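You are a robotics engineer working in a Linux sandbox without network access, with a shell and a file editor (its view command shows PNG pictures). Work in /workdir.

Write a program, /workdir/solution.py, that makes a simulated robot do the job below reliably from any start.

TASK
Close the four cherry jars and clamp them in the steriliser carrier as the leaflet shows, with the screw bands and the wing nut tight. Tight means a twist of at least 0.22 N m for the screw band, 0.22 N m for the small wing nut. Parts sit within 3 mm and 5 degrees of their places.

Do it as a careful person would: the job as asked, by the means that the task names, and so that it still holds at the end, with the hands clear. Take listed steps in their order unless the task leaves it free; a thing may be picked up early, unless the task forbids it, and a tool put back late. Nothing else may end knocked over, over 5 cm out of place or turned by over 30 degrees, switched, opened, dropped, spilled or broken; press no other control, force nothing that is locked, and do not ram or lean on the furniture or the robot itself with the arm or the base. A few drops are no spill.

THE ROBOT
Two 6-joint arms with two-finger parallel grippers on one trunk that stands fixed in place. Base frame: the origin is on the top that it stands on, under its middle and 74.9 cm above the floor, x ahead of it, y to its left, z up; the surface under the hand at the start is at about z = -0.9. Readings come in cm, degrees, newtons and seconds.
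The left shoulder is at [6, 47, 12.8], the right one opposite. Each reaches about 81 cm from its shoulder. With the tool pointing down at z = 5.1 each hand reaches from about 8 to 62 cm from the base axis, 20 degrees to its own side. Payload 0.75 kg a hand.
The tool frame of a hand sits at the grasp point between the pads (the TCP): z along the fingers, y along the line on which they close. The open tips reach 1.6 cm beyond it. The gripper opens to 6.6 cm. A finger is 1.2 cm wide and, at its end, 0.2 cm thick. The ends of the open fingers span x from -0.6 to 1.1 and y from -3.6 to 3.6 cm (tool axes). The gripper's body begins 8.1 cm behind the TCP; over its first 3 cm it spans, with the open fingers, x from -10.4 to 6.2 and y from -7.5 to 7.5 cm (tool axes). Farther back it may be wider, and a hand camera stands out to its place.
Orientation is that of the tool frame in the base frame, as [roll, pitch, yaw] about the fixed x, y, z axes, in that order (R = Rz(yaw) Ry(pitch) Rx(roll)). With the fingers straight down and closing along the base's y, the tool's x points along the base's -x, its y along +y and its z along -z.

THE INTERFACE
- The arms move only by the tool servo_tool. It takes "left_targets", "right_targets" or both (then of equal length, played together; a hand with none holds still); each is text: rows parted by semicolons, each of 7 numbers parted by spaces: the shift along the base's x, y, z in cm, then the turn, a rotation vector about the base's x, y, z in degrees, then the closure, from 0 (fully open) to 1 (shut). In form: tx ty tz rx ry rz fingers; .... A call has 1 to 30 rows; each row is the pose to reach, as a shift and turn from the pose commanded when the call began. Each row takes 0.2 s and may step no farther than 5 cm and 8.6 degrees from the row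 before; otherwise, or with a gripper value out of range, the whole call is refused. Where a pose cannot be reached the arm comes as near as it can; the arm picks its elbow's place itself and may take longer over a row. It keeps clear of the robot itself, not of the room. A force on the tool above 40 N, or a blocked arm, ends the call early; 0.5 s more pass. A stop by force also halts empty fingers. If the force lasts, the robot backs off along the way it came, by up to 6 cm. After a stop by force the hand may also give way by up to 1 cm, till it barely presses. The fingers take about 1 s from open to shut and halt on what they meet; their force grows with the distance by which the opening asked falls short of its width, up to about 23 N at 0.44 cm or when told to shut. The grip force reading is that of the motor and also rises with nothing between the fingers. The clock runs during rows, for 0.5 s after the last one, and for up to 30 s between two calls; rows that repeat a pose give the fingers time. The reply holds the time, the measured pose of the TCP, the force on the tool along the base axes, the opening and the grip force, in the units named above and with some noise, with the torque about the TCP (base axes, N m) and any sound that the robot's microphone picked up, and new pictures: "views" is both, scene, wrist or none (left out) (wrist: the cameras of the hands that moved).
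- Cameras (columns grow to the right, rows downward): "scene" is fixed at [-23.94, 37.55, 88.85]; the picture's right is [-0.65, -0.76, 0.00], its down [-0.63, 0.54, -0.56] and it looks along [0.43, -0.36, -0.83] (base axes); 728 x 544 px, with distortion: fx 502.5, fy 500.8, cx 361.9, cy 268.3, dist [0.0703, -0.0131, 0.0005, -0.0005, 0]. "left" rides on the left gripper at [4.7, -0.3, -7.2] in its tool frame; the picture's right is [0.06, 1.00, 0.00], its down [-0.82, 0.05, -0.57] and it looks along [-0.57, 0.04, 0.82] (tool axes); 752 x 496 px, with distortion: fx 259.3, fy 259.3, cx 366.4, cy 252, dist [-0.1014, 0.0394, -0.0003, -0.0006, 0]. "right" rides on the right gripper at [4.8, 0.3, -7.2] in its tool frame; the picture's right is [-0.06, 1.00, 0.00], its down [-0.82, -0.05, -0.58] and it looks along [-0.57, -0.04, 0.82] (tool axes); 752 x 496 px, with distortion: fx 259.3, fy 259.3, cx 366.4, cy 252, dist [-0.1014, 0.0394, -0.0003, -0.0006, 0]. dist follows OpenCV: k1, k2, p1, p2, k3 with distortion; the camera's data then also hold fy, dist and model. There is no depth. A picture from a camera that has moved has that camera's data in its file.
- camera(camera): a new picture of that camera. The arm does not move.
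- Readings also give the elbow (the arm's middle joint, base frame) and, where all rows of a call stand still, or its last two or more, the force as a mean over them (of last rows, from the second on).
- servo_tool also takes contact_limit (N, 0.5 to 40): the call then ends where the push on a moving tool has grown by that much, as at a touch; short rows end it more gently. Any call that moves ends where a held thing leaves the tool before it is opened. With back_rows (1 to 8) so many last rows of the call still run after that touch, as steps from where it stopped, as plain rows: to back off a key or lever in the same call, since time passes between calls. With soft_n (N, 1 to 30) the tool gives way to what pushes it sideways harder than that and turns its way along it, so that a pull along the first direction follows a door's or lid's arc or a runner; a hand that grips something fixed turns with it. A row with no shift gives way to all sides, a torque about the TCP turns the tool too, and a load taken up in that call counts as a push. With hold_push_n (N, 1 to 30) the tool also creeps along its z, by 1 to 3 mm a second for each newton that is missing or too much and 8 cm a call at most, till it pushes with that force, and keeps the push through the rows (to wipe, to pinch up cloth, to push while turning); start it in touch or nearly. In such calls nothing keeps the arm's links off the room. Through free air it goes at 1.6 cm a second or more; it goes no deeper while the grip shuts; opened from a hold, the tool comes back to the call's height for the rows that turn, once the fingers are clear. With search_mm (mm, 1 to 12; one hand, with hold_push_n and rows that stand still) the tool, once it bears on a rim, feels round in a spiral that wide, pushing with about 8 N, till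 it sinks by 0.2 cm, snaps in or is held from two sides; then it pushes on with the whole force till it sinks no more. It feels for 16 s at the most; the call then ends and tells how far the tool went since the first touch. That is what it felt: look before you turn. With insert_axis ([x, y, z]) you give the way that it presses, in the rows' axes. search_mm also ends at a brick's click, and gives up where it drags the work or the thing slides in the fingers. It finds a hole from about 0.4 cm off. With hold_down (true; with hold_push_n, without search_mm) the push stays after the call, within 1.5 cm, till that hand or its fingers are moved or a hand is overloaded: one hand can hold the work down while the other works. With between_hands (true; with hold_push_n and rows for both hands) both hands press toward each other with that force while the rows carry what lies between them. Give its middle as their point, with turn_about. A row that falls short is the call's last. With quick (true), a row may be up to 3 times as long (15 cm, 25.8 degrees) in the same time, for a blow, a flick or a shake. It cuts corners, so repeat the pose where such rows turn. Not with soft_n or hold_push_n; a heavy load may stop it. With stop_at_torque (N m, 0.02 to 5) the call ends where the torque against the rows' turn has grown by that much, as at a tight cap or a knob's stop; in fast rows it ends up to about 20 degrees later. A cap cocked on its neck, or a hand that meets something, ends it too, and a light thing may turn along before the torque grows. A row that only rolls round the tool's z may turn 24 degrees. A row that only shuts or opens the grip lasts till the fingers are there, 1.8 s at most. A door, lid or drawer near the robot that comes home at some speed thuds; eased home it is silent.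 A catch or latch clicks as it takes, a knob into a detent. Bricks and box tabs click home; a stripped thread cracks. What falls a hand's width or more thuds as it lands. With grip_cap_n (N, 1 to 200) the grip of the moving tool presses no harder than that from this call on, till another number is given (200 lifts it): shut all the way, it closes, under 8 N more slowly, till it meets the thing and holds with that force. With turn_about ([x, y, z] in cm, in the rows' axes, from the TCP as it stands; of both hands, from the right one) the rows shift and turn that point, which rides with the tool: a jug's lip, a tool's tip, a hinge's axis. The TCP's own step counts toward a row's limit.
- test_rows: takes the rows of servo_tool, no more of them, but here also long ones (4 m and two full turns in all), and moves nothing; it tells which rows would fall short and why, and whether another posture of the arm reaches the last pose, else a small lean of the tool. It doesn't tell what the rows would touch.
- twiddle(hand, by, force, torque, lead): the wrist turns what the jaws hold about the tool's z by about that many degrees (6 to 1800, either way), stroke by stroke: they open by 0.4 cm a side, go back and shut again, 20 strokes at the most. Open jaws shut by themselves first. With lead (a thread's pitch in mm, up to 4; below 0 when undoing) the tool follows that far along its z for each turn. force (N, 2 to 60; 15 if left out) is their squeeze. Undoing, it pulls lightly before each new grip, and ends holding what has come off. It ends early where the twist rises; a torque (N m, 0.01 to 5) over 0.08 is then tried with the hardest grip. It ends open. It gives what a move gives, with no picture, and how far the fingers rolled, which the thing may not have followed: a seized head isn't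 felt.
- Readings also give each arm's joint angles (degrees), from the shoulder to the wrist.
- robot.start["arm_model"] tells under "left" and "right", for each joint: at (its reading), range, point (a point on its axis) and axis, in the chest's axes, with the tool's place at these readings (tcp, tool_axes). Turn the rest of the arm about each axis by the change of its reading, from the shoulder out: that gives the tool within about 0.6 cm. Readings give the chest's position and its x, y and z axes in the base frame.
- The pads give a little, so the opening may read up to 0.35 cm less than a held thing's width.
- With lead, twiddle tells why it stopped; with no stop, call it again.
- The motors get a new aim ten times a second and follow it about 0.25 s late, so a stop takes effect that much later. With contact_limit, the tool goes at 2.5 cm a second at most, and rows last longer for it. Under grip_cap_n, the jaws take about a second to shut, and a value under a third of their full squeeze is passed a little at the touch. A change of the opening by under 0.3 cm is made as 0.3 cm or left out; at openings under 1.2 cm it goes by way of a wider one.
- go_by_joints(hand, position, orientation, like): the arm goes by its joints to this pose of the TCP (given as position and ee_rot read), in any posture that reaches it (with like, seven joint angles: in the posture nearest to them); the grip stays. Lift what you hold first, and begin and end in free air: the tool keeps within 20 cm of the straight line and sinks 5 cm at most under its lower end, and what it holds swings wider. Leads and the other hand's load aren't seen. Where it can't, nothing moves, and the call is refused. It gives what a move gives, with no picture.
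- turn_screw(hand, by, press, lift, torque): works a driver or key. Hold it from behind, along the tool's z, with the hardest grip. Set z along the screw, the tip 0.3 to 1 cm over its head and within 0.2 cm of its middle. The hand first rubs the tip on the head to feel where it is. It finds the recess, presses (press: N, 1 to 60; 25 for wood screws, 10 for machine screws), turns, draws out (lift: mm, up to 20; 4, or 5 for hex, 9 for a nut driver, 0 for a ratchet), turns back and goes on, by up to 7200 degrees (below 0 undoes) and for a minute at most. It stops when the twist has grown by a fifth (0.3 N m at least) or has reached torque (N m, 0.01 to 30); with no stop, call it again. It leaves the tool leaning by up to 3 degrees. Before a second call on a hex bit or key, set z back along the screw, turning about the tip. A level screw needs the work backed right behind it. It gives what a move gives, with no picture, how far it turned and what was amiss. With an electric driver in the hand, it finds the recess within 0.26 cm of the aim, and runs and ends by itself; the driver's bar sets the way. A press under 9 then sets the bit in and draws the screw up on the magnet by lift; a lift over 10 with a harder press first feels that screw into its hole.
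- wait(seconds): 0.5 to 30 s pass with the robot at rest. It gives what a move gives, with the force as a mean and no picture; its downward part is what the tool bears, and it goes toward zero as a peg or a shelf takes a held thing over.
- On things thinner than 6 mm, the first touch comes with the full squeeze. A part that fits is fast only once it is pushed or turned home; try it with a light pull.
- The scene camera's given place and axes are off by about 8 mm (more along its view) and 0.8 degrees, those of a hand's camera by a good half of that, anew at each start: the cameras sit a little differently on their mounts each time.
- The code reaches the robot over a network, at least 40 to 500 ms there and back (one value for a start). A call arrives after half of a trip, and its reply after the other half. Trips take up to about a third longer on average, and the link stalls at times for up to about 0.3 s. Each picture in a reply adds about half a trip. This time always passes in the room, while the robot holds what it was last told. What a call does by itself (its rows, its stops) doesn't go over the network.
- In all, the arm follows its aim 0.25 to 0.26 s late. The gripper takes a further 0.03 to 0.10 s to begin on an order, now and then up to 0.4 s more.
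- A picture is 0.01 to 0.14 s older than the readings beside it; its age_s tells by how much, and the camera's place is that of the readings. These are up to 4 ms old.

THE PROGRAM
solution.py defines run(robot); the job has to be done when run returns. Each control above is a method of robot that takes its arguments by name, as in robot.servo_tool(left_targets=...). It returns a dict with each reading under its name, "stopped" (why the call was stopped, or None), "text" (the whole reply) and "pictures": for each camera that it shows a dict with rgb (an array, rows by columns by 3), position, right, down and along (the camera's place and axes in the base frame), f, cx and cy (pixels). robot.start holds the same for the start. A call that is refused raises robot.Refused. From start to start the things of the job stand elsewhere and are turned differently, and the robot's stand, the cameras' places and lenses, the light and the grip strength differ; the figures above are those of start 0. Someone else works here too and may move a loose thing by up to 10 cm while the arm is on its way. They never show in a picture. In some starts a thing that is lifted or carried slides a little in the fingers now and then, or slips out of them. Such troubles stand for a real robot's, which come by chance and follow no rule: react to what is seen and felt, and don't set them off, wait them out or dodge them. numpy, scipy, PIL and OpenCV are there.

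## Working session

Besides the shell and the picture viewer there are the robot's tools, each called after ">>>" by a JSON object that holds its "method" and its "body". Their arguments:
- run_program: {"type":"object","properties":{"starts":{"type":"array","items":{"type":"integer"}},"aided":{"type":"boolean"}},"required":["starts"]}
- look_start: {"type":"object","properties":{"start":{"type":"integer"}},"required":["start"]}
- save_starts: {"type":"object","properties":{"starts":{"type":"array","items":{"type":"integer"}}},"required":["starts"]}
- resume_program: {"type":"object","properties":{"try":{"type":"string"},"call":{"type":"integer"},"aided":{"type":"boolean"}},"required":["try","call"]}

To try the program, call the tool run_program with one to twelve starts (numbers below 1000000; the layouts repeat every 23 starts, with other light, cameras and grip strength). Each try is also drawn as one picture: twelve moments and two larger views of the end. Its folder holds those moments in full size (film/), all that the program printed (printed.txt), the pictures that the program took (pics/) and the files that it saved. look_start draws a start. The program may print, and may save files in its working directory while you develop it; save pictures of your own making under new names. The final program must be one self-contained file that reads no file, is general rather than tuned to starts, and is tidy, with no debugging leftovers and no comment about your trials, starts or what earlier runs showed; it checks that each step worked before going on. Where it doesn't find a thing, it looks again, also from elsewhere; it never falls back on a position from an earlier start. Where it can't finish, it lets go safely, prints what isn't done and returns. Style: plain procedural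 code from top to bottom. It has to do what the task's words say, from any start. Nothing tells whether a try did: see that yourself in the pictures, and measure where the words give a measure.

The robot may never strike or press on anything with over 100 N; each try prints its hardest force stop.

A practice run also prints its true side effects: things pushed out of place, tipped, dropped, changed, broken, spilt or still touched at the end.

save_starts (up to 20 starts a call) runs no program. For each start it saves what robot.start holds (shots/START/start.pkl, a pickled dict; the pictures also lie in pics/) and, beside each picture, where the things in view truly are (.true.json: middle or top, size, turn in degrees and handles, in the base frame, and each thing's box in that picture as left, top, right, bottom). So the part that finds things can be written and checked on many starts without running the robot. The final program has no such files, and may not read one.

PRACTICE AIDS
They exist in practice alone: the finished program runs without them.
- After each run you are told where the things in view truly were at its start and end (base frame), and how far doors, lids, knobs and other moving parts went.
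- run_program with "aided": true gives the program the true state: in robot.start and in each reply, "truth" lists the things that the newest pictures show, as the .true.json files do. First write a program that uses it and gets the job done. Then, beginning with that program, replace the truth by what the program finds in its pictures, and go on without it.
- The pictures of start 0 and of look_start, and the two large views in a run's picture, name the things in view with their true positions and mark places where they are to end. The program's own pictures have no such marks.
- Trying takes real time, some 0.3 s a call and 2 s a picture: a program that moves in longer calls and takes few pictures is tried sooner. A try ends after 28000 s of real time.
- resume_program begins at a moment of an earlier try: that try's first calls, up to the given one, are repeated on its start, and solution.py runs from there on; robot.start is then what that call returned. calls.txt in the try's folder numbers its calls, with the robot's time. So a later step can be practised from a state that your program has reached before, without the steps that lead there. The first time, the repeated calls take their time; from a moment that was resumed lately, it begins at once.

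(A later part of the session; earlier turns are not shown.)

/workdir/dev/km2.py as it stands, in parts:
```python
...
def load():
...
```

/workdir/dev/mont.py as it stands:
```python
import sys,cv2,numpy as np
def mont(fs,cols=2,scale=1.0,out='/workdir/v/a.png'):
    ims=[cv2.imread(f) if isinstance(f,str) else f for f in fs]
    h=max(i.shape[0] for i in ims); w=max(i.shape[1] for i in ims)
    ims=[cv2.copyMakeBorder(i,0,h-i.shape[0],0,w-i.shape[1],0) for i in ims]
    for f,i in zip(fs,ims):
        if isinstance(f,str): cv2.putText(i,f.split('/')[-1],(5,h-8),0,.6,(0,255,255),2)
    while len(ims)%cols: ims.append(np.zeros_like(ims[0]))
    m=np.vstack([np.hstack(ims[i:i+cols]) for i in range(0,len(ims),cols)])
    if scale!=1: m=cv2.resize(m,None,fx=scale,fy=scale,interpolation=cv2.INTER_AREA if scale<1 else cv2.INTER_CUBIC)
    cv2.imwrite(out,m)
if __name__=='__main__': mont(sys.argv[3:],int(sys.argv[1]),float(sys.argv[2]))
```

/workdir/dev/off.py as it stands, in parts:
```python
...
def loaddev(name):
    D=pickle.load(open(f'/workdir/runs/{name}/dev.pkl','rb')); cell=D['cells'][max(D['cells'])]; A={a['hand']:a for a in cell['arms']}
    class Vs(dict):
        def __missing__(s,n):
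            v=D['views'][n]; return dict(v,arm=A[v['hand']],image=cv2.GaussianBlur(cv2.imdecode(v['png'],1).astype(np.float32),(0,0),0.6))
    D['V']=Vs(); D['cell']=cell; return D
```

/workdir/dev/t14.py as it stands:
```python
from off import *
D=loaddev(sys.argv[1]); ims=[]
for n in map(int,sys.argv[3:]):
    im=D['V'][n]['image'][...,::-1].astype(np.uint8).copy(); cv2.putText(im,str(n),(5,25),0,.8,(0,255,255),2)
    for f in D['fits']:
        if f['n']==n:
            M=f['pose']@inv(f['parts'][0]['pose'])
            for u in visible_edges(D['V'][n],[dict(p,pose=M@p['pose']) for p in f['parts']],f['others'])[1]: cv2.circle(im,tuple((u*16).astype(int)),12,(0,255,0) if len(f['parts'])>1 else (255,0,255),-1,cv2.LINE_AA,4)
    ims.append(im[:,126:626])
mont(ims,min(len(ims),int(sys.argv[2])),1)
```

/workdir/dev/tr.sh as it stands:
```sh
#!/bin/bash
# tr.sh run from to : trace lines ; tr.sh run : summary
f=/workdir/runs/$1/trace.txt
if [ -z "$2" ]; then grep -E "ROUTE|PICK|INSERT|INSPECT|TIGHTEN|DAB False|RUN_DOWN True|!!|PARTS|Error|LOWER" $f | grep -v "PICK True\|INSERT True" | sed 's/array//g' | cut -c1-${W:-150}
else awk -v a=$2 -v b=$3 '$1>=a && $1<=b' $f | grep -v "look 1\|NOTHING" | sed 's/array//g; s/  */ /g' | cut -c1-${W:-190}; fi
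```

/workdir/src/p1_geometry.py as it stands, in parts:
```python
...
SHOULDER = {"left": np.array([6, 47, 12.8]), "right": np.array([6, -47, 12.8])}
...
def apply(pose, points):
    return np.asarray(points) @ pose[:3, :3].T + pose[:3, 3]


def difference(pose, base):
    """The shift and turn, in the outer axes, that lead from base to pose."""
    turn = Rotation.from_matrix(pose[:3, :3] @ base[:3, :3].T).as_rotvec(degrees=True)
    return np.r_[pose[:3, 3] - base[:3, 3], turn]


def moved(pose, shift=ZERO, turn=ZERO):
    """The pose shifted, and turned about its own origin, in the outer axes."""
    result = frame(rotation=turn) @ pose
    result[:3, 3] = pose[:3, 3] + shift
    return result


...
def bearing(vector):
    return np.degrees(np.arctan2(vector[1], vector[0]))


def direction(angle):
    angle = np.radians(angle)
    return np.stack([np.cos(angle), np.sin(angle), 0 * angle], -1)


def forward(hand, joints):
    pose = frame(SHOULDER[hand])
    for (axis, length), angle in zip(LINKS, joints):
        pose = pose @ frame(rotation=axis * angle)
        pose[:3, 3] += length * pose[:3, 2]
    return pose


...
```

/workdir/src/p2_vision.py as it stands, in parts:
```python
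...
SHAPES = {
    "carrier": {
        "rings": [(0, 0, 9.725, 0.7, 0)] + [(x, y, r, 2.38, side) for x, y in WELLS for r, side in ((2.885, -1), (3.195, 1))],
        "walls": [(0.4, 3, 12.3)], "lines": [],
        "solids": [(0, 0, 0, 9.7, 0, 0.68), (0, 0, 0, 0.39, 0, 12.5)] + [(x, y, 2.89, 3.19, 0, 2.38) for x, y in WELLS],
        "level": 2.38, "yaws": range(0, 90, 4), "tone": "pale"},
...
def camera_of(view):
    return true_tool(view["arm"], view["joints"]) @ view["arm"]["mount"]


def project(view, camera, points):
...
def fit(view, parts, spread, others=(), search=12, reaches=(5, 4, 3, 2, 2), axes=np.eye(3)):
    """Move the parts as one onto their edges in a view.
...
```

```bash
cd /workdir; sed -n '/def loaddev/,/^def /p' dev/off.py | head -24; cat > dev/t17.py <<'EOF'
import pickle,glob,sys
for f in sorted(glob.glob('/workdir/src/p[1-4]*.py')): exec(open(f).read())
np.set_printoptions(precision=2,suppress=True,linewidth=200)
R={}
for d in sorted(glob.glob('/workdir/runs/%s_*'%sys.argv[1])):
    D=pickle.load(open(d+'/dev.pkl','rb')); F=D['fits']; L={l[0]:l for l in D['log']}
    for i,f in enumerate(F[:-1]):
        if 'insert>in_hand' in f['where'] and 'travel' in L[f['n']-1][2] and 'assembly' in F[i+1]['where']:
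            n=f['n']; k=f['parts'][0]['kind']; car=F[i+1]['pose']; tr=D['views'][n]['truth']
            t=min([t for t in tr if k in t['name']],key=lambda t:norm(t['centre']-f['pose'][:3,3])); c=[t for t in tr if 'carrier' in t['name']][0]
            h={'jar':3.6,'stopper':.95,'band':.82,'cross':1.1,'nut':.9}[k]
            e=apply(f['pose'],Z*h)-car[:3,3]-(np.array(t['centre'])-[*c['centre'][:2],c['foot_top_z'][0]]); tl=np.degrees(np.arccos(f['pose'][2,2])); dd=difference(f['pose'],f['parts'][0]['pose'])
            if norm(e)>.33 or abs(tl-t['tilt'])>2.5 or norm(dd[:3])>.4: print(d[-7:],n,k,'err',e,'tilt %.1f'%tl,t['tilt'],'share %.2f'%f['share'],'d',dd[:3])
            else: R.setdefault(k,[]).append([*e,f['share']])
for k,r in R.items(): print(k,len(r),np.mean(r,0),np.std(r,0),np.min(r,0)[3])
EOF
python3 dev/t17.py 027
```

```text
def loaddev(name):
    D=pickle.load(open(f'/workdir/runs/{name}/dev.pkl','rb')); cell=D['cells'][max(D['cells'])]; A={a['hand']:a for a in cell['arms']}
    class Vs(dict):
        def __missing__(s,n):
            v=D['views'][n]; return dict(v,arm=A[v['hand']],image=cv2.GaussianBlur(cv2.imdecode(v['png'],1).astype(np.float32),(0,0),0.6))
    D['V']=Vs(); D['cell']=cell; return D
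_start0 95 jar err [-0.02  0.01  0.39] tilt 0.9 1 share 0.70 d [ 0.02  0.01 -0.13]
_start1 170 jar err [ 0.02 -0.06  0.39] tilt 1.3 2 share 0.68 d [ 0.27  0.35 -0.29]
_start1 719 stopper err [-0.03  0.06  0.2 ] tilt 1.6 179 share 0.95 d [-0.02 -0.04  0.05]
_start1 874 stopper err [0.07 0.12 0.23] tilt 1.7 179 share 0.76 d [-0.07  0.1   0.13]
_start1 1027 stopper err [0.02 0.07 0.12] tilt 1.2 179 share 0.95 d [-0.03 -0.01 -0.17]
start12 106 jar err [0.07 0.   0.59] tilt 1.0 1 share 0.69 d [ 0.08  0.04 -0.1 ]
start12 955 band err [-0.15  0.25  0.17] tilt 0.3 1 share 0.79 d [-0.09  0.24  0.02]
start13 781 band err [-0.13 -0.2   0.27] tilt 0.4 1 share 0.78 d [-0.12 -0.17  0.27]
_start3 224 stopper err [-0.08 -0.02  0.05] tilt 2.5 0 share 0.71 d [-0.03 -0.01  0.04]
jar 47 [ 0.   -0.02 -0.    0.78] [0.05 0.05 0.07 0.09] 0.5
stopper 55 [-0.01 -0.02 -0.03  0.89] [0.06 0.07 0.06 0.07] 0.6666666666666666
band 45 [-0.03 -0.04  0.12  0.72] [0.07 0.1  0.08 0.1 ] 0.5232558139534884
cross 8 [ 0.01 -0.    0.09  0.85] [0.06 0.07 0.05 0.05] 0.7398843930635838
nut 8 [ 0.01 -0.    0.12  0.86] [0.05 0.04 0.05 0.03] 0.8275862068965517
```

```bash
cd /workdir/dev; cat > t18.py <<'EOF'
from off import *
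for run,n in [('027_start0',95),('027_start1',170),('027_start12',106),('027_start12',119),('027_start0',121),('027_start12',955),('027_start13',781)]:
    D=loaddev(run); fs=[f for f in D['fits'] if f['n']>=n and 'in_hand' in f['where']]; f=fs[0]; v=D['V'][f['n']]; ax=f['k']['axes']; p0=f['parts'][0]; s=''
    for dz in (-0.4,0,0.4,0.8,1.2):
        pose,share,_=fit(v,[dict(p0,pose=moved(p0['pose'],ax[:,2]*dz))],f['spread'],**f['k']); s+=' | %.2f %.2f'%(difference(pose,f['pose'])[2],share)
    print(run,f['n'],p0['kind'],s)
EOF
OMP_NUM_THREADS=1 python3 t18.py; python3 t14.py 027_start12 2 106 955
```

```text
027_start0 95 jar  | 0.42 0.60 | 0.00 0.70 | -0.14 0.84 | -0.48 0.85 | -1.10 0.67
027_start1 170 jar  | 0.37 0.74 | 0.00 0.68 | -0.40 0.81 | -0.65 0.68 | -0.84 0.66
027_start12 106 jar  | 0.42 0.70 | 0.00 0.69 | -0.37 0.80 | -0.58 0.78 | -0.91 0.81
027_start12 119 jar  | 0.25 0.61 | 0.00 0.68 | -0.75 0.71 | -0.77 0.74 | -1.09 0.68
027_start0 126 jar  | 0.37 0.64 | 0.00 0.72 | -0.38 0.59 | -0.63 0.56 | -1.33 0.64
027_start12 955 band  | 0.02 0.78 | 0.00 0.79 | -0.05 0.78 | -0.17 0.84 | -0.27 0.81
027_start13 781 band  | 0.02 0.76 | 0.00 0.78 | -0.19 0.66 | -0.37 0.61 | -0.52 0.58
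```

View /workdir/v/a.png

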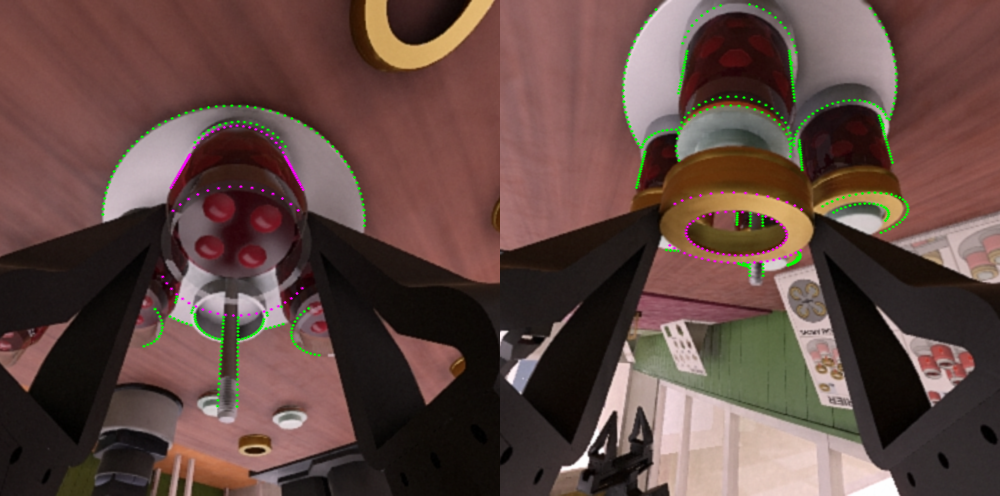

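```bash
cd /workdir/dev; cat > t19.py <<'EOF'
from off import *
import glob
cases=[]
for d in sorted(glob.glob('/workdir/runs/027_*')):
    D=loaddev(d.split('/')[-1]); F=D['fits']; L={l[0]:l for l in D['log']}; c=0
    for i,f in enumerate(F[:-1]):
        if f['parts'][0]['kind']!='band': continue
        if 'insert>in_hand' in f['where'] and 'travel' in L[f['n']-1][2]: g=0; car=F[i+1]['pose']
        elif 'inspect' in f['where'] and (c:=c+1)%3==0 and c<16: g=1; car=F[i-1]['pose']
        else: continue
        tr=D['views'][f['n']]['truth']; t=min([t for t in tr if 'band' in t['name']],key=lambda t:norm(t['centre']-f['pose'][:3,3])); cc=[t for t in tr if 'carrier' in t['name']][0]
        cases.append((g,f,D['V'][f['n']],car[:3,3]+np.array(t['centre'])-[*cc['centre'][:2],cc['foot_top_z'][0]]))
def ev(name,rings,walls):
    SHAPES['band'].update(rings=rings,walls=walls); E=[[],[]]
    for g,f,v,t in cases:
        p,s,_=fit(v,f['parts'],f['spread'],f['others'],**f['k']); e=apply(p,Z*.82)-t; x=camera_of(v)[:3,3]-t; x=direction(bearing(x)); E[g].append([e@x,np.cross(x,e)[2],e[2],s])
    print(name,*[f'{np.mean(e,0)}{np.std(e,0)[:3]}' for e in E],flush=True)
top=[(0,0,2.83,1.65,0),(0,0,1.83,1.65,0)]
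ev('now',top,[])
ev('+foot',top+[(0,0,2.83,0,1)],[])
ev('+foot2.9',top+[(0,0,2.9,0,1)],[])
ev('+foot+walls',top+[(0,0,2.85,0,1)],[(2.85,.1,1.5)])
ev('bigger',[(0,0,2.87,1.65,0),(0,0,1.85,1.65,0),(0,0,2.87,0,1)],[])
ev('bigger o',[(0,0,2.87,1.65,0),(0,0,1.83,1.65,0),(0,0,2.87,0,1)],[])
EOF
OMP_NUM_THREADS=1 python3 t19.py
```

```text
now [ 0.09 -0.01  0.13  0.72][0.09 0.05 0.08] [ 0.11 -0.02  0.16  0.81][0.07 0.05 0.09]
+foot [ 0.11 -0.01  0.13  0.74][0.09 0.05 0.09] [ 0.12 -0.02  0.16  0.82][0.06 0.05 0.09]
+foot2.9 [ 0.05 -0.01  0.09  0.7 ][0.06 0.05 0.09] [ 0.09 -0.02  0.14  0.75][0.06 0.05 0.09]
+foot+walls [ 0.11 -0.01  0.13  0.75][0.07 0.05 0.09] [ 0.1  -0.02  0.14  0.82][0.06 0.05 0.08]
bigger [ 0.07 -0.01  0.06  0.77][0.06 0.05 0.09] [ 0.07 -0.02  0.07  0.82][0.05 0.04 0.09]
bigger o [ 0.07 -0.01  0.05  0.75][0.06 0.05 0.09] [ 0.06 -0.02  0.06  0.79][0.05 0.05 0.11]
```

```bash
cd /workdir/dev; sed -i '/^top=/,$d' t19.py; cat >> t19.py <<'EOF'
for ro,ri,rf,w in [(2.9,1.87,2.9,0),(2.9,1.87,2.9,1),(2.89,1.87,2.93,1),(2.88,1.87,2.9,1),(2.9,1.9,2.9,1)]:
    ev(str((ro,ri,rf,w)),[(0,0,ro,1.65,0),(0,0,ri,1.65,0),(0,0,rf,0,1)],[(rf,.1,1.5)]*w)
EOF
OMP_NUM_THREADS=1 python3 t19.py
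```

```text
(2.9, 1.87, 2.9, 0) [ 0.02 -0.01  0.    0.77][0.06 0.05 0.09] [ 0.03 -0.02  0.01  0.79][0.06 0.05 0.11]
(2.9, 1.87, 2.9, 1) [ 0.02 -0.01 -0.01  0.79][0.06 0.05 0.09] [ 0.02 -0.02  0.01  0.8 ][0.05 0.05 0.11]
(2.89, 1.87, 2.93, 1) [-0.02 -0.01 -0.03  0.75][0.05 0.05 0.09] [-0.01 -0.02  0.01  0.77][0.05 0.04 0.13]
(2.88, 1.87, 2.9, 1) [ 0.03 -0.01  0.02  0.79][0.05 0.05 0.09] [ 0.03 -0.02  0.03  0.81][0.05 0.04 0.1 ]
(2.9, 1.9, 2.9, 1) [ 0.02 -0.01  0.01  0.8 ][0.05 0.05 0.07] [ 0.01 -0.02  0.01  0.79][0.05 0.05 0.12]
```

```bash
cd /workdir; W=210 dev/tr.sh 027_start1 470 472 | head -4; grep -B3 "left the tool" runs/015_start2/trace.txt | head -4 | sed 's/  */ /g' | cut -c1-200 | grep -v PICK; cd dev; python3 - <<'EOF'
from off import *
D=loaddev('027_start1')
ns=[f['n'] for f in D['fits'] if 'close_in' in f['where'] and 690<f['n']<720]; print(ns)
n2=[f['n'] for f in D['fits'] if 'close_in' in f['where'] and 490<f['n']<530]; print(n2)
print([t for t in D['views'][ns[0]]['truth'] if t['tilt']>90])
ims=[]
for row in (ns,n2):
    r=[]
    for n in row[:3]:
        f=[f for f in D['fits'] if f['n']==n][0]; v=D['V'][n]; c=project(v,camera_of(v),apply(f['pose'],Z)); s=int(900/norm(camera_of(v)[:3,3]-f['pose'][:3,3]))*2
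        r.append(cv2.resize(cv2.getRectSubPix(cv2.imdecode(v['png'],1),(s,s),tuple(c)),(280,280),interpolation=cv2.INTER_CUBIC))
    ims.append(np.hstack(r))
cv2.imwrite('/workdir/v/a.png',np.vstack(ims)[...,::-1])
EOF
```

```text
470 t862 . r pick>rise 3 [ 9.9 -21.09 4.4 ] tl [-0.1 0.2] q5 5.4 F [-1.0, -0.5, -3.4] Tz -0.04 w 4.76 25.1 
470 t862 PICK True
471 t865 . r travel 12 [15.9 -9.28 19.9 ] tl [-0.3 -0.7] q5 -8.4 F [0.7, 1.6, 1.4] Tz 0.0 w 0.0 19.4 stopped in row 6 (right hand): the held thing left the tool; the commanded pose is now the measured one {'hea
471 t865 !! travel stopped in row 6 (right hand): the held thing left the tool; the commanded pose is now the measured one {'heard': 'thud'}
178 t288 . r pick>close_in>set_opening 1 [ 35.13 -31.88 2.12] tl [-0.1 0.1] q5 0.1 F [0.9, 0.0, -0.2] Tz -0.02 w 4.77 30.3 
179 t289 . r pick>rise 3 [ 34.95 -32. 3.94] tl [-0.4 -0.3] q5 0.5 F [0.6, -0.4, -4.9] Tz 0.02 w 4.77 31.1 
180 t292 . r travel 13 [31.87 -5.11 17.69] tl [-0. -0.1] q5 4.7 F [1.6, 4.0, 3.1] Tz 0.03 w 0.0 23.9 stopped in row 10 (right hand): the held thing left the tool; the commanded pose is now the measure
[705, 707, 710]
[500, 502, 505]
[{'name': 'glass stopper', 'centre': [17.3, -15.9, 0.4], 'size': [5.0, 5.0, 1.9], 'yaw': 23.0, 'tilt': 180, 'foot_top_z': [-0.5, 1.4]}]
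```

View /workdir/v/a.png

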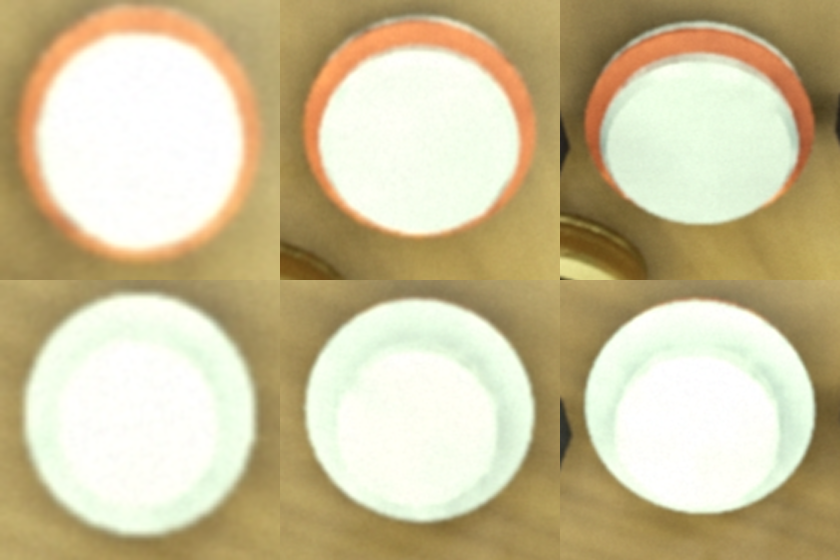

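```bash
cd /workdir/dev; python3 - <<'EOF'
from off import *
for run,n,k in [('027_start0',56,'jar'),('027_start1',109,'jar'),('027_start2',125,'jar'),('027_start2',221,'stopper'),('027_start8',167,'jar')]:
    D=loaddev(run); m=max(x for x in D['views'] if x<=n); first={}
    old=[t['centre'][:2] for x in D['views'] if x<30 for t in D['views'][x]['truth'] if k in t['name']]
    print(run,n,m,[(t['centre']) for t in D['views'][m]['truth'] if k in t['name'] and min(norm(np.array(o)-t['centre'][:2]) for o in old)>.3], [(f['n'],round(f['share'],2)) for f in D['fits'] if n-8<f['n']<=n and 'close_in' in f['where']])
D=loaddev('022_start6'); b=[]
for n,c in D['cells'].items():
    a=c['arms'][1]; T=forward('left',a['joints']); w=T[:3,3]-20*T[:3,2]; b.append(norm(np.linspace(SHOULDER['left'],w,100)[:,:2],axis=1).min())
print(min(b))
EOF
cd ..; W=150 dev/tr.sh 027_start8 161 167 | cut -c1-150
```

```text
027_start0 56 54 [[7.4, 20.5, 2.7]] [(52, 0.85), (54, 0.06)]
027_start1 109 104 [[19.4, 9.9, 3.9], [20.3, 1.6, 3.9]] [(104, 0.93)]
027_start2 125 123 [[27.0, 0.7, 3.9], [26.6, 8.9, 3.9], [35.3, 1.1, 3.9]] [(121, 1.0), (123, 0.35)]
027_start2 221 219 [[42.4, -37.6, 0.5], [27.1, 0.8, 8.1], [35.3, 1.1, 8.0]] [(217, 1.0), (219, 0.04)]
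027_start8 167 165 [[23.0, 3.6, 4.1], [31.4, 3.4, 4.1], [54.3, 6.3, 3.3], [22.6, -4.5, 4.1]] [(163, 0.83), (165, 0.04)]
2.954925852014602
161 t341 . l make_room>park>travel 13 [28.02 41.97 29.2 ] tl [ 1.4 -0.3] q5 39.9 F [3.1, -1.4, 3.8] Tz -0.02 w 6.61 0.1 
162 t344 . r pick>travel 14 [45.11 0.7 18.63] tl [14.3 14.9] q5 6.9 F [-7.2, -10.0, -3.3] Tz 0.05 w 6.61 0.0 
163 t346 fit pick>close_in jar [46.71 1.23 -0.46] yaw 45 d [ 0.31 0.23 -0.13 0. -0.04 0. ] share 0.83 TRUE [46.9, 0.6] -0.3 yaw 56.0 tilt 0
164 t348 . r pick>close_in 5 [46.56 1.29 8.47] tl [11. 10.9] q5 6.6 F [1.5, 2.3, 3.2] Tz -0.01 w 6.61 0.0 
165 t348 fit pick>close_in jar [46.77 1.12 -0.45] yaw 45 d [ 0.06 -0.1 0.01 -0. 0. -0. ] share 0.04 TRUE [54.3, 6.3] -0.3 yaw 57.0 tilt 0
166 t350 . r pick>let_go 1 [46.47 1.21 8.26] tl [10.6 10.5] q5 6.6 F [-8.5, -11.0, -1.3] Tz 0.04 w 6.61 0.0 
167 t351 . r pick>let_go 2 [46.47 1.21 8.28] tl [10.6 10.5] q5 6.6 F [-8.3, -10.9, -2.6] Tz -0.03 w 6.61 0.2 
167 t351 PICK False
```

```bash
cd /workdir && wc -l src/*.py && cat src/p3_motion.py
```

```text
  104 src/p1_geometry.py
  338 src/p2_vision.py
  229 src/p3_motion.py
  488 src/p4_task.py
 1159 total


# ---------------------------------------------------------------- moving an arm

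SAG = np.array([0, 0.7, 0.6, 0, 0.1, 0])                # how far each joint rests beyond its command
SLACK = np.array([0.2, 0.5, 0.42, 0.1, 0.13, 0.25])     # how far friction lets each joint trail
STIFFNESS = np.array([43, 265, 227, 78, 37, 10.4])      # N m per radian
LOWEST = np.array([-170, -80, 18, -100, 8, -170])
HIGHEST = np.array([170, 78, 153, 100, 123, 170])
ROLL = np.eye(6)[5]


def new_arm(robot, hand):
    joints = inverse(hand, read_tool(robot.start, hand))
    arm = {"robot": robot, "hand": hand, "reply": robot.start, "given mount": read_mount(robot.start, hand),
           "joints": joints, "aim": joints, "command": joints - SAG, "closure": 0.0, "slack": SLACK, "way": np.zeros(6)}
    set_errors(arm, np.zeros(18))
    return arm


def reading(arm, name):
    return arm["reply"][arm["hand"] + "_" + name]


def tool_of(arm):
    return true_tool(arm, arm["joints"])


def rows_text(rows):
    return "; ".join(" ".join(f"{value:.4f}" for value in row) for row in rows)


def play(arm, aims, **options):
    """Send the joints through these aims, one to a row. Returns whether they ran to the end."""
    hand, sag = arm["hand"], arm["aim"] - arm["command"]
    for first in range(0, len(aims), 30):
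        batch, origin = aims[first:first + 30], forward(hand, arm["command"])
        rows = [[*difference(forward(hand, aim - sag), origin), arm["closure"]] for aim in batch]
        reply = arm["robot"].servo_tool(**{hand + "_targets": rows_text(rows)}, **options)
        arm["way"] = arm["way"] * (batch[-1] == arm["aim"])
        arm.update(reply=reply, joints=inverse(hand, read_tool(reply, hand)), aim=batch[-1], command=batch[-1] - sag)
        if reply["stopped"] or any("out of reach" in key for key in reply):
            arm.update(aim=arm["joints"], command=arm["joints"] - SAG)
            return False
    return True


def head_for(arm, aim):
    """Take the joints' aim straight to another, in as few rows as may be."""
    play(arm, np.linspace(arm["aim"], aim, int(abs(aim - arm["aim"]) @ (2, 2, 1, 1, 1, 1) / 8) + 2)[1:])


def look(arm):
    play(arm, [arm["aim"]], views="wrist")
    return make_view(arm, arm["reply"])


def relax(arm):
    head_for(arm, arm["joints"] + np.clip(arm["aim"] - arm["joints"], -SLACK / 2, SLACK / 2))


def shut(arm):
    arm["closure"] = 1
    relax(arm)
    play(arm, [arm["aim"]] * 2)


def let_go(arm):
    relax(arm)
    arm["closure"] = 0
    play(arm, [arm["aim"]] * 2)


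def move(arm, goals, pace=4.5):
    """Go through joint goals at pace cm a row, leading each joint by what friction takes off."""
    aims, here = [arm["aim"]], arm["joints"]
    for goal in goals:
        way = np.clip((goal - here) / 0.05, -1, 1)
        count = int(abs(goal - here).max() / 0.5) + 1
        aims += list(np.linspace(here, goal, count + 1) + arm["slack"] * way)
        here = goal
    poses = [forward(arm["hand"], aim) for aim in aims]
    rows, last = [], poses[0]
    for aim, pose, following in zip(aims[1:], poses[1:], poses[2:]):
        step = difference(following, last)
        if norm(step[:3]) > pace or norm(step[3:]) > 8.2:
            rows.append(aim)
            last = pose
    play(arm, rows + [aims[-1]] * 2)
    arm["way"] = way


def move_freely(arm, goals, pace=4.5):
    """Move through free air, and learn the joints' friction and sag from where they come to rest."""
    before, last_way = ([arm["joints"]] + goals)[-2], arm["way"]
    move(arm, goals, pace)
    if arm["reply"]["stopped"]:
        return
    way = arm["way"]
    overshoot = np.clip((arm["joints"] - goals[-1]) * way, -1, 1) * (way * last_way < -0.9) * (len(goals) == 1)
    slack = arm["slack"] = np.clip(arm["slack"] - 0.12 * overshoot, 0.4 * SLACK, 1.8 * SLACK)
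    lag = np.clip(arm["aim"] - arm["joints"], -slack, slack)
    went = (arm["joints"] - before) * way > 0.3
    arm["aim"] = arm["joints"] + np.where(went, 0.3 * lag + 0.7 * slack * way, lag)


def wrist_nudge(arm, point, shift):
    """The change of the wrist's joints alone that shifts a point of the tool sideways."""
    tool = tool_of(arm)
    wrist = tool @ frame(-HAND * Z)
    turn = np.degrees(np.cross(Z, shift)) / (apply(tool, point)[2] - wrist[2, 3])
    return joints_for(arm, moved(wrist, turn=turn) @ frame(HAND * Z)) - arm["joints"]


def settle(arm, goal, point=ZERO, sideways=0.1, upright=0.15):
    """Bring a point of the tool to where the goal pose puts it. Returns whether it got near."""
    for attempt in range(9):
        miss = apply(goal, point) - apply(tool_of(arm), point)
        askew = norm(difference(goal, tool_of(arm))[3:]) > 1.0
        if askew or norm(miss[:2]) > 0.3 or abs(miss[2]) > upright * (1 + attempt / 8):
            move_freely(arm, [joints_for(arm, goal)], pace=1.5)
        elif norm(miss[:2]) > sideways * (1 + attempt / 8):
            move_freely(arm, [arm["joints"] + wrist_nudge(arm, point, miss)])
        else:
            return True
        if arm["reply"]["stopped"]:
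            return False
    return norm(apply(goal, point) - apply(tool_of(arm), point)) < 0.4


def pressing(arm, force):
    """The aim with which the tool, where it stands, bears down with that force."""
    heights = [forward(arm["hand"], arm["joints"] + step)[2, 3] for step in np.vstack([np.zeros(6), 0.01 * np.eye(6)])]
    give = np.degrees(-force * (np.array(heights[1:]) - heights[0]) / np.radians(0.01) / 100 / STIFFNESS)
    return arm["joints"] + give + arm["slack"] * np.sign(give) * (abs(give) > 0.02 * force)


def reachable(arm, pose):
    """Whether a pose is within the joints' ranges and keeps the hand off the arm's own base."""
    joints = joints_for(arm, pose)
    body = apply(pose, [(x, y, -9) for x in (-4.3, 0, 3.6) for y in (-7.5, -3.7, 0, 3.7, 7.5)]) - SHOULDER[arm["hand"]]
    return bool(np.all(joints > LOWEST) and np.all(joints < HIGHEST) and norm(body[:, :2], axis=1).min() > 10)


def within_reach(arm, pose):
    """The joints for a pose, with the hand leaning toward its shoulder as far as the reach demands."""
    outward = direction(bearing(pose[:3, 3] - SHOULDER[arm["hand"]]))
    for lean in range(60):
        joints = joints_for(arm, moved(pose, turn=np.cross(outward, Z) * lean))
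        if joints[2] > LOWEST[2]:
            break
    return np.clip(joints, LOWEST, HIGHEST)


# ---------------------------------------------------------------- keeping clear

# The robot's mast and arm bases as posts: x, y, radius, height over the table.
ROBOT_POSTS = [(0, 0, 5.8, 4), (0, 0, 4.5, 13), (-1, 0, 3.5, 100), (6, 47, 8, 20), (6, -47, 8, 20)]


def hand_points():
    """Points on the open hand: fingers, camera and body."""
    points = []
    for share in np.linspace(0, 1, 9):
        z, back, front, thick = np.array([1.6, -0.3, 0.8, 0.25]) + share * np.array([-5.0, -1.2, 1.1, 2.0])
        points += [(x, side * y, z) for x in np.linspace(back, front, 4) for y in (2.7, 3.3 + thick) for side in (-1, 1)]
    points += [(x, side * y, -3.7) for x in np.linspace(-1.8, 2.2, 5) for y in np.linspace(3, 7.6, 6) for side in (-1, 1)]
    points += [(x, y, -6.0) for x in (3, 4, 5, 6, 7) for y in (-2.2, -1.1, 0, 1.1, 2.2)]
    points += [(x, y, -8.1) for x in np.linspace(-5, 6.2, 7) for y in np.linspace(-7.5, 7.5, 9)]
    points += [(x, y, -8.1) for x in (-10.4, -8.5, -6.7) for y in np.linspace(-4, 4, 5)]
    return np.array(points)


HAND_POINTS = hand_points()


def assembly(cell):
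    """The carrier and what has been put into it."""
    return [{"kind": "carrier", "pose": cell["carrier"]}] + [
        {"kind": part["kind"], "pose": cell["carrier"] @ part["seat"]} for part in cell["placed"]]


def posts_of(cell, apart_from=None):
    """Everything that stands on the table as upright posts, but for those on one upright axis."""
    posts = [(x, y, radius, top + cell["table"]) for x, y, radius, top in ROBOT_POSTS]
    for part in cell["loose"] + (assembly(cell) if "carrier" in cell else []):
        for x, y, _, radius, _, top in SHAPES[part["kind"]]["solids"]:
            x, y, top = apply(part["pose"], (x, y, top))
            if apart_from is None or norm(apart_from[:2] - (x, y)) > 1:
                posts.append((x, y, radius, top))
    return np.array(posts)


def clearance(tool, posts):
    points = apply(tool, HAND_POINTS)[:, None]
    beside, above = norm(points[..., :2] - posts[:, :2], axis=2) - posts[:, 2], points[..., 2] - posts[:, 3]
    return np.maximum(beside, above).min()


def upright_path(arm, pose, start, end):
    return [within_reach(arm, moved(pose, Z * (height - pose[2, 3])))
            for height in np.linspace(start, end, int(abs(end - start) / 2) + 2)]


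def travel(cell, arm, goal, hanging=1.6):
    """Rise, cross over with what hangs under the tool clear of the rod, and come down on the goal."""
    height, here = cell["table"] + 14.8 + hanging, tool_of(arm)
    up = upright_path(arm, here, here[2, 3], max(height, here[2, 3]))
    down = upright_path(arm, goal, max(height, goal[2, 3]), goal[2, 3])
    posts, shares, crossings = posts_of(cell), np.linspace(0, 1, 13)[1:-1], []
    for rolled in (shares, np.clip(2 * shares - 1, 0, 1), np.clip(2 * shares, 0, 1), np.clip(3 * shares - 1, 0, 1)):
        poses = [true_tool(arm, up[-1] + (down[0] - up[-1]) * ([share] * 5 + [roll])) for share, roll in zip(shares, rolled)]
        crossings.append([moved(pose, Z * max(height - pose[2, 3], 0)) for pose in poses])
    crossing = max(crossings, key=lambda poses: min(2, *(clearance(pose, posts) for pose in poses)))
    move_freely(arm, up[1:] + [within_reach(arm, pose) for pose in crossing] + down)
    return norm(tool_of(arm)[:3, 3] - goal[:3, 3]) < 2.5


def park(cell, arm):
    side = SIDE[arm["hand"]]
    goal = tool_pose((28, 42 * side, 28), -50 * side)
    if norm(tool_of(arm)[:3, 3] - goal[:3, 3]) > 5:
        travel(cell, arm, goal)


def make_room(cell, arm):
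    for other in cell["arms"]:
        if other is not arm:
            park(cell, other)
```

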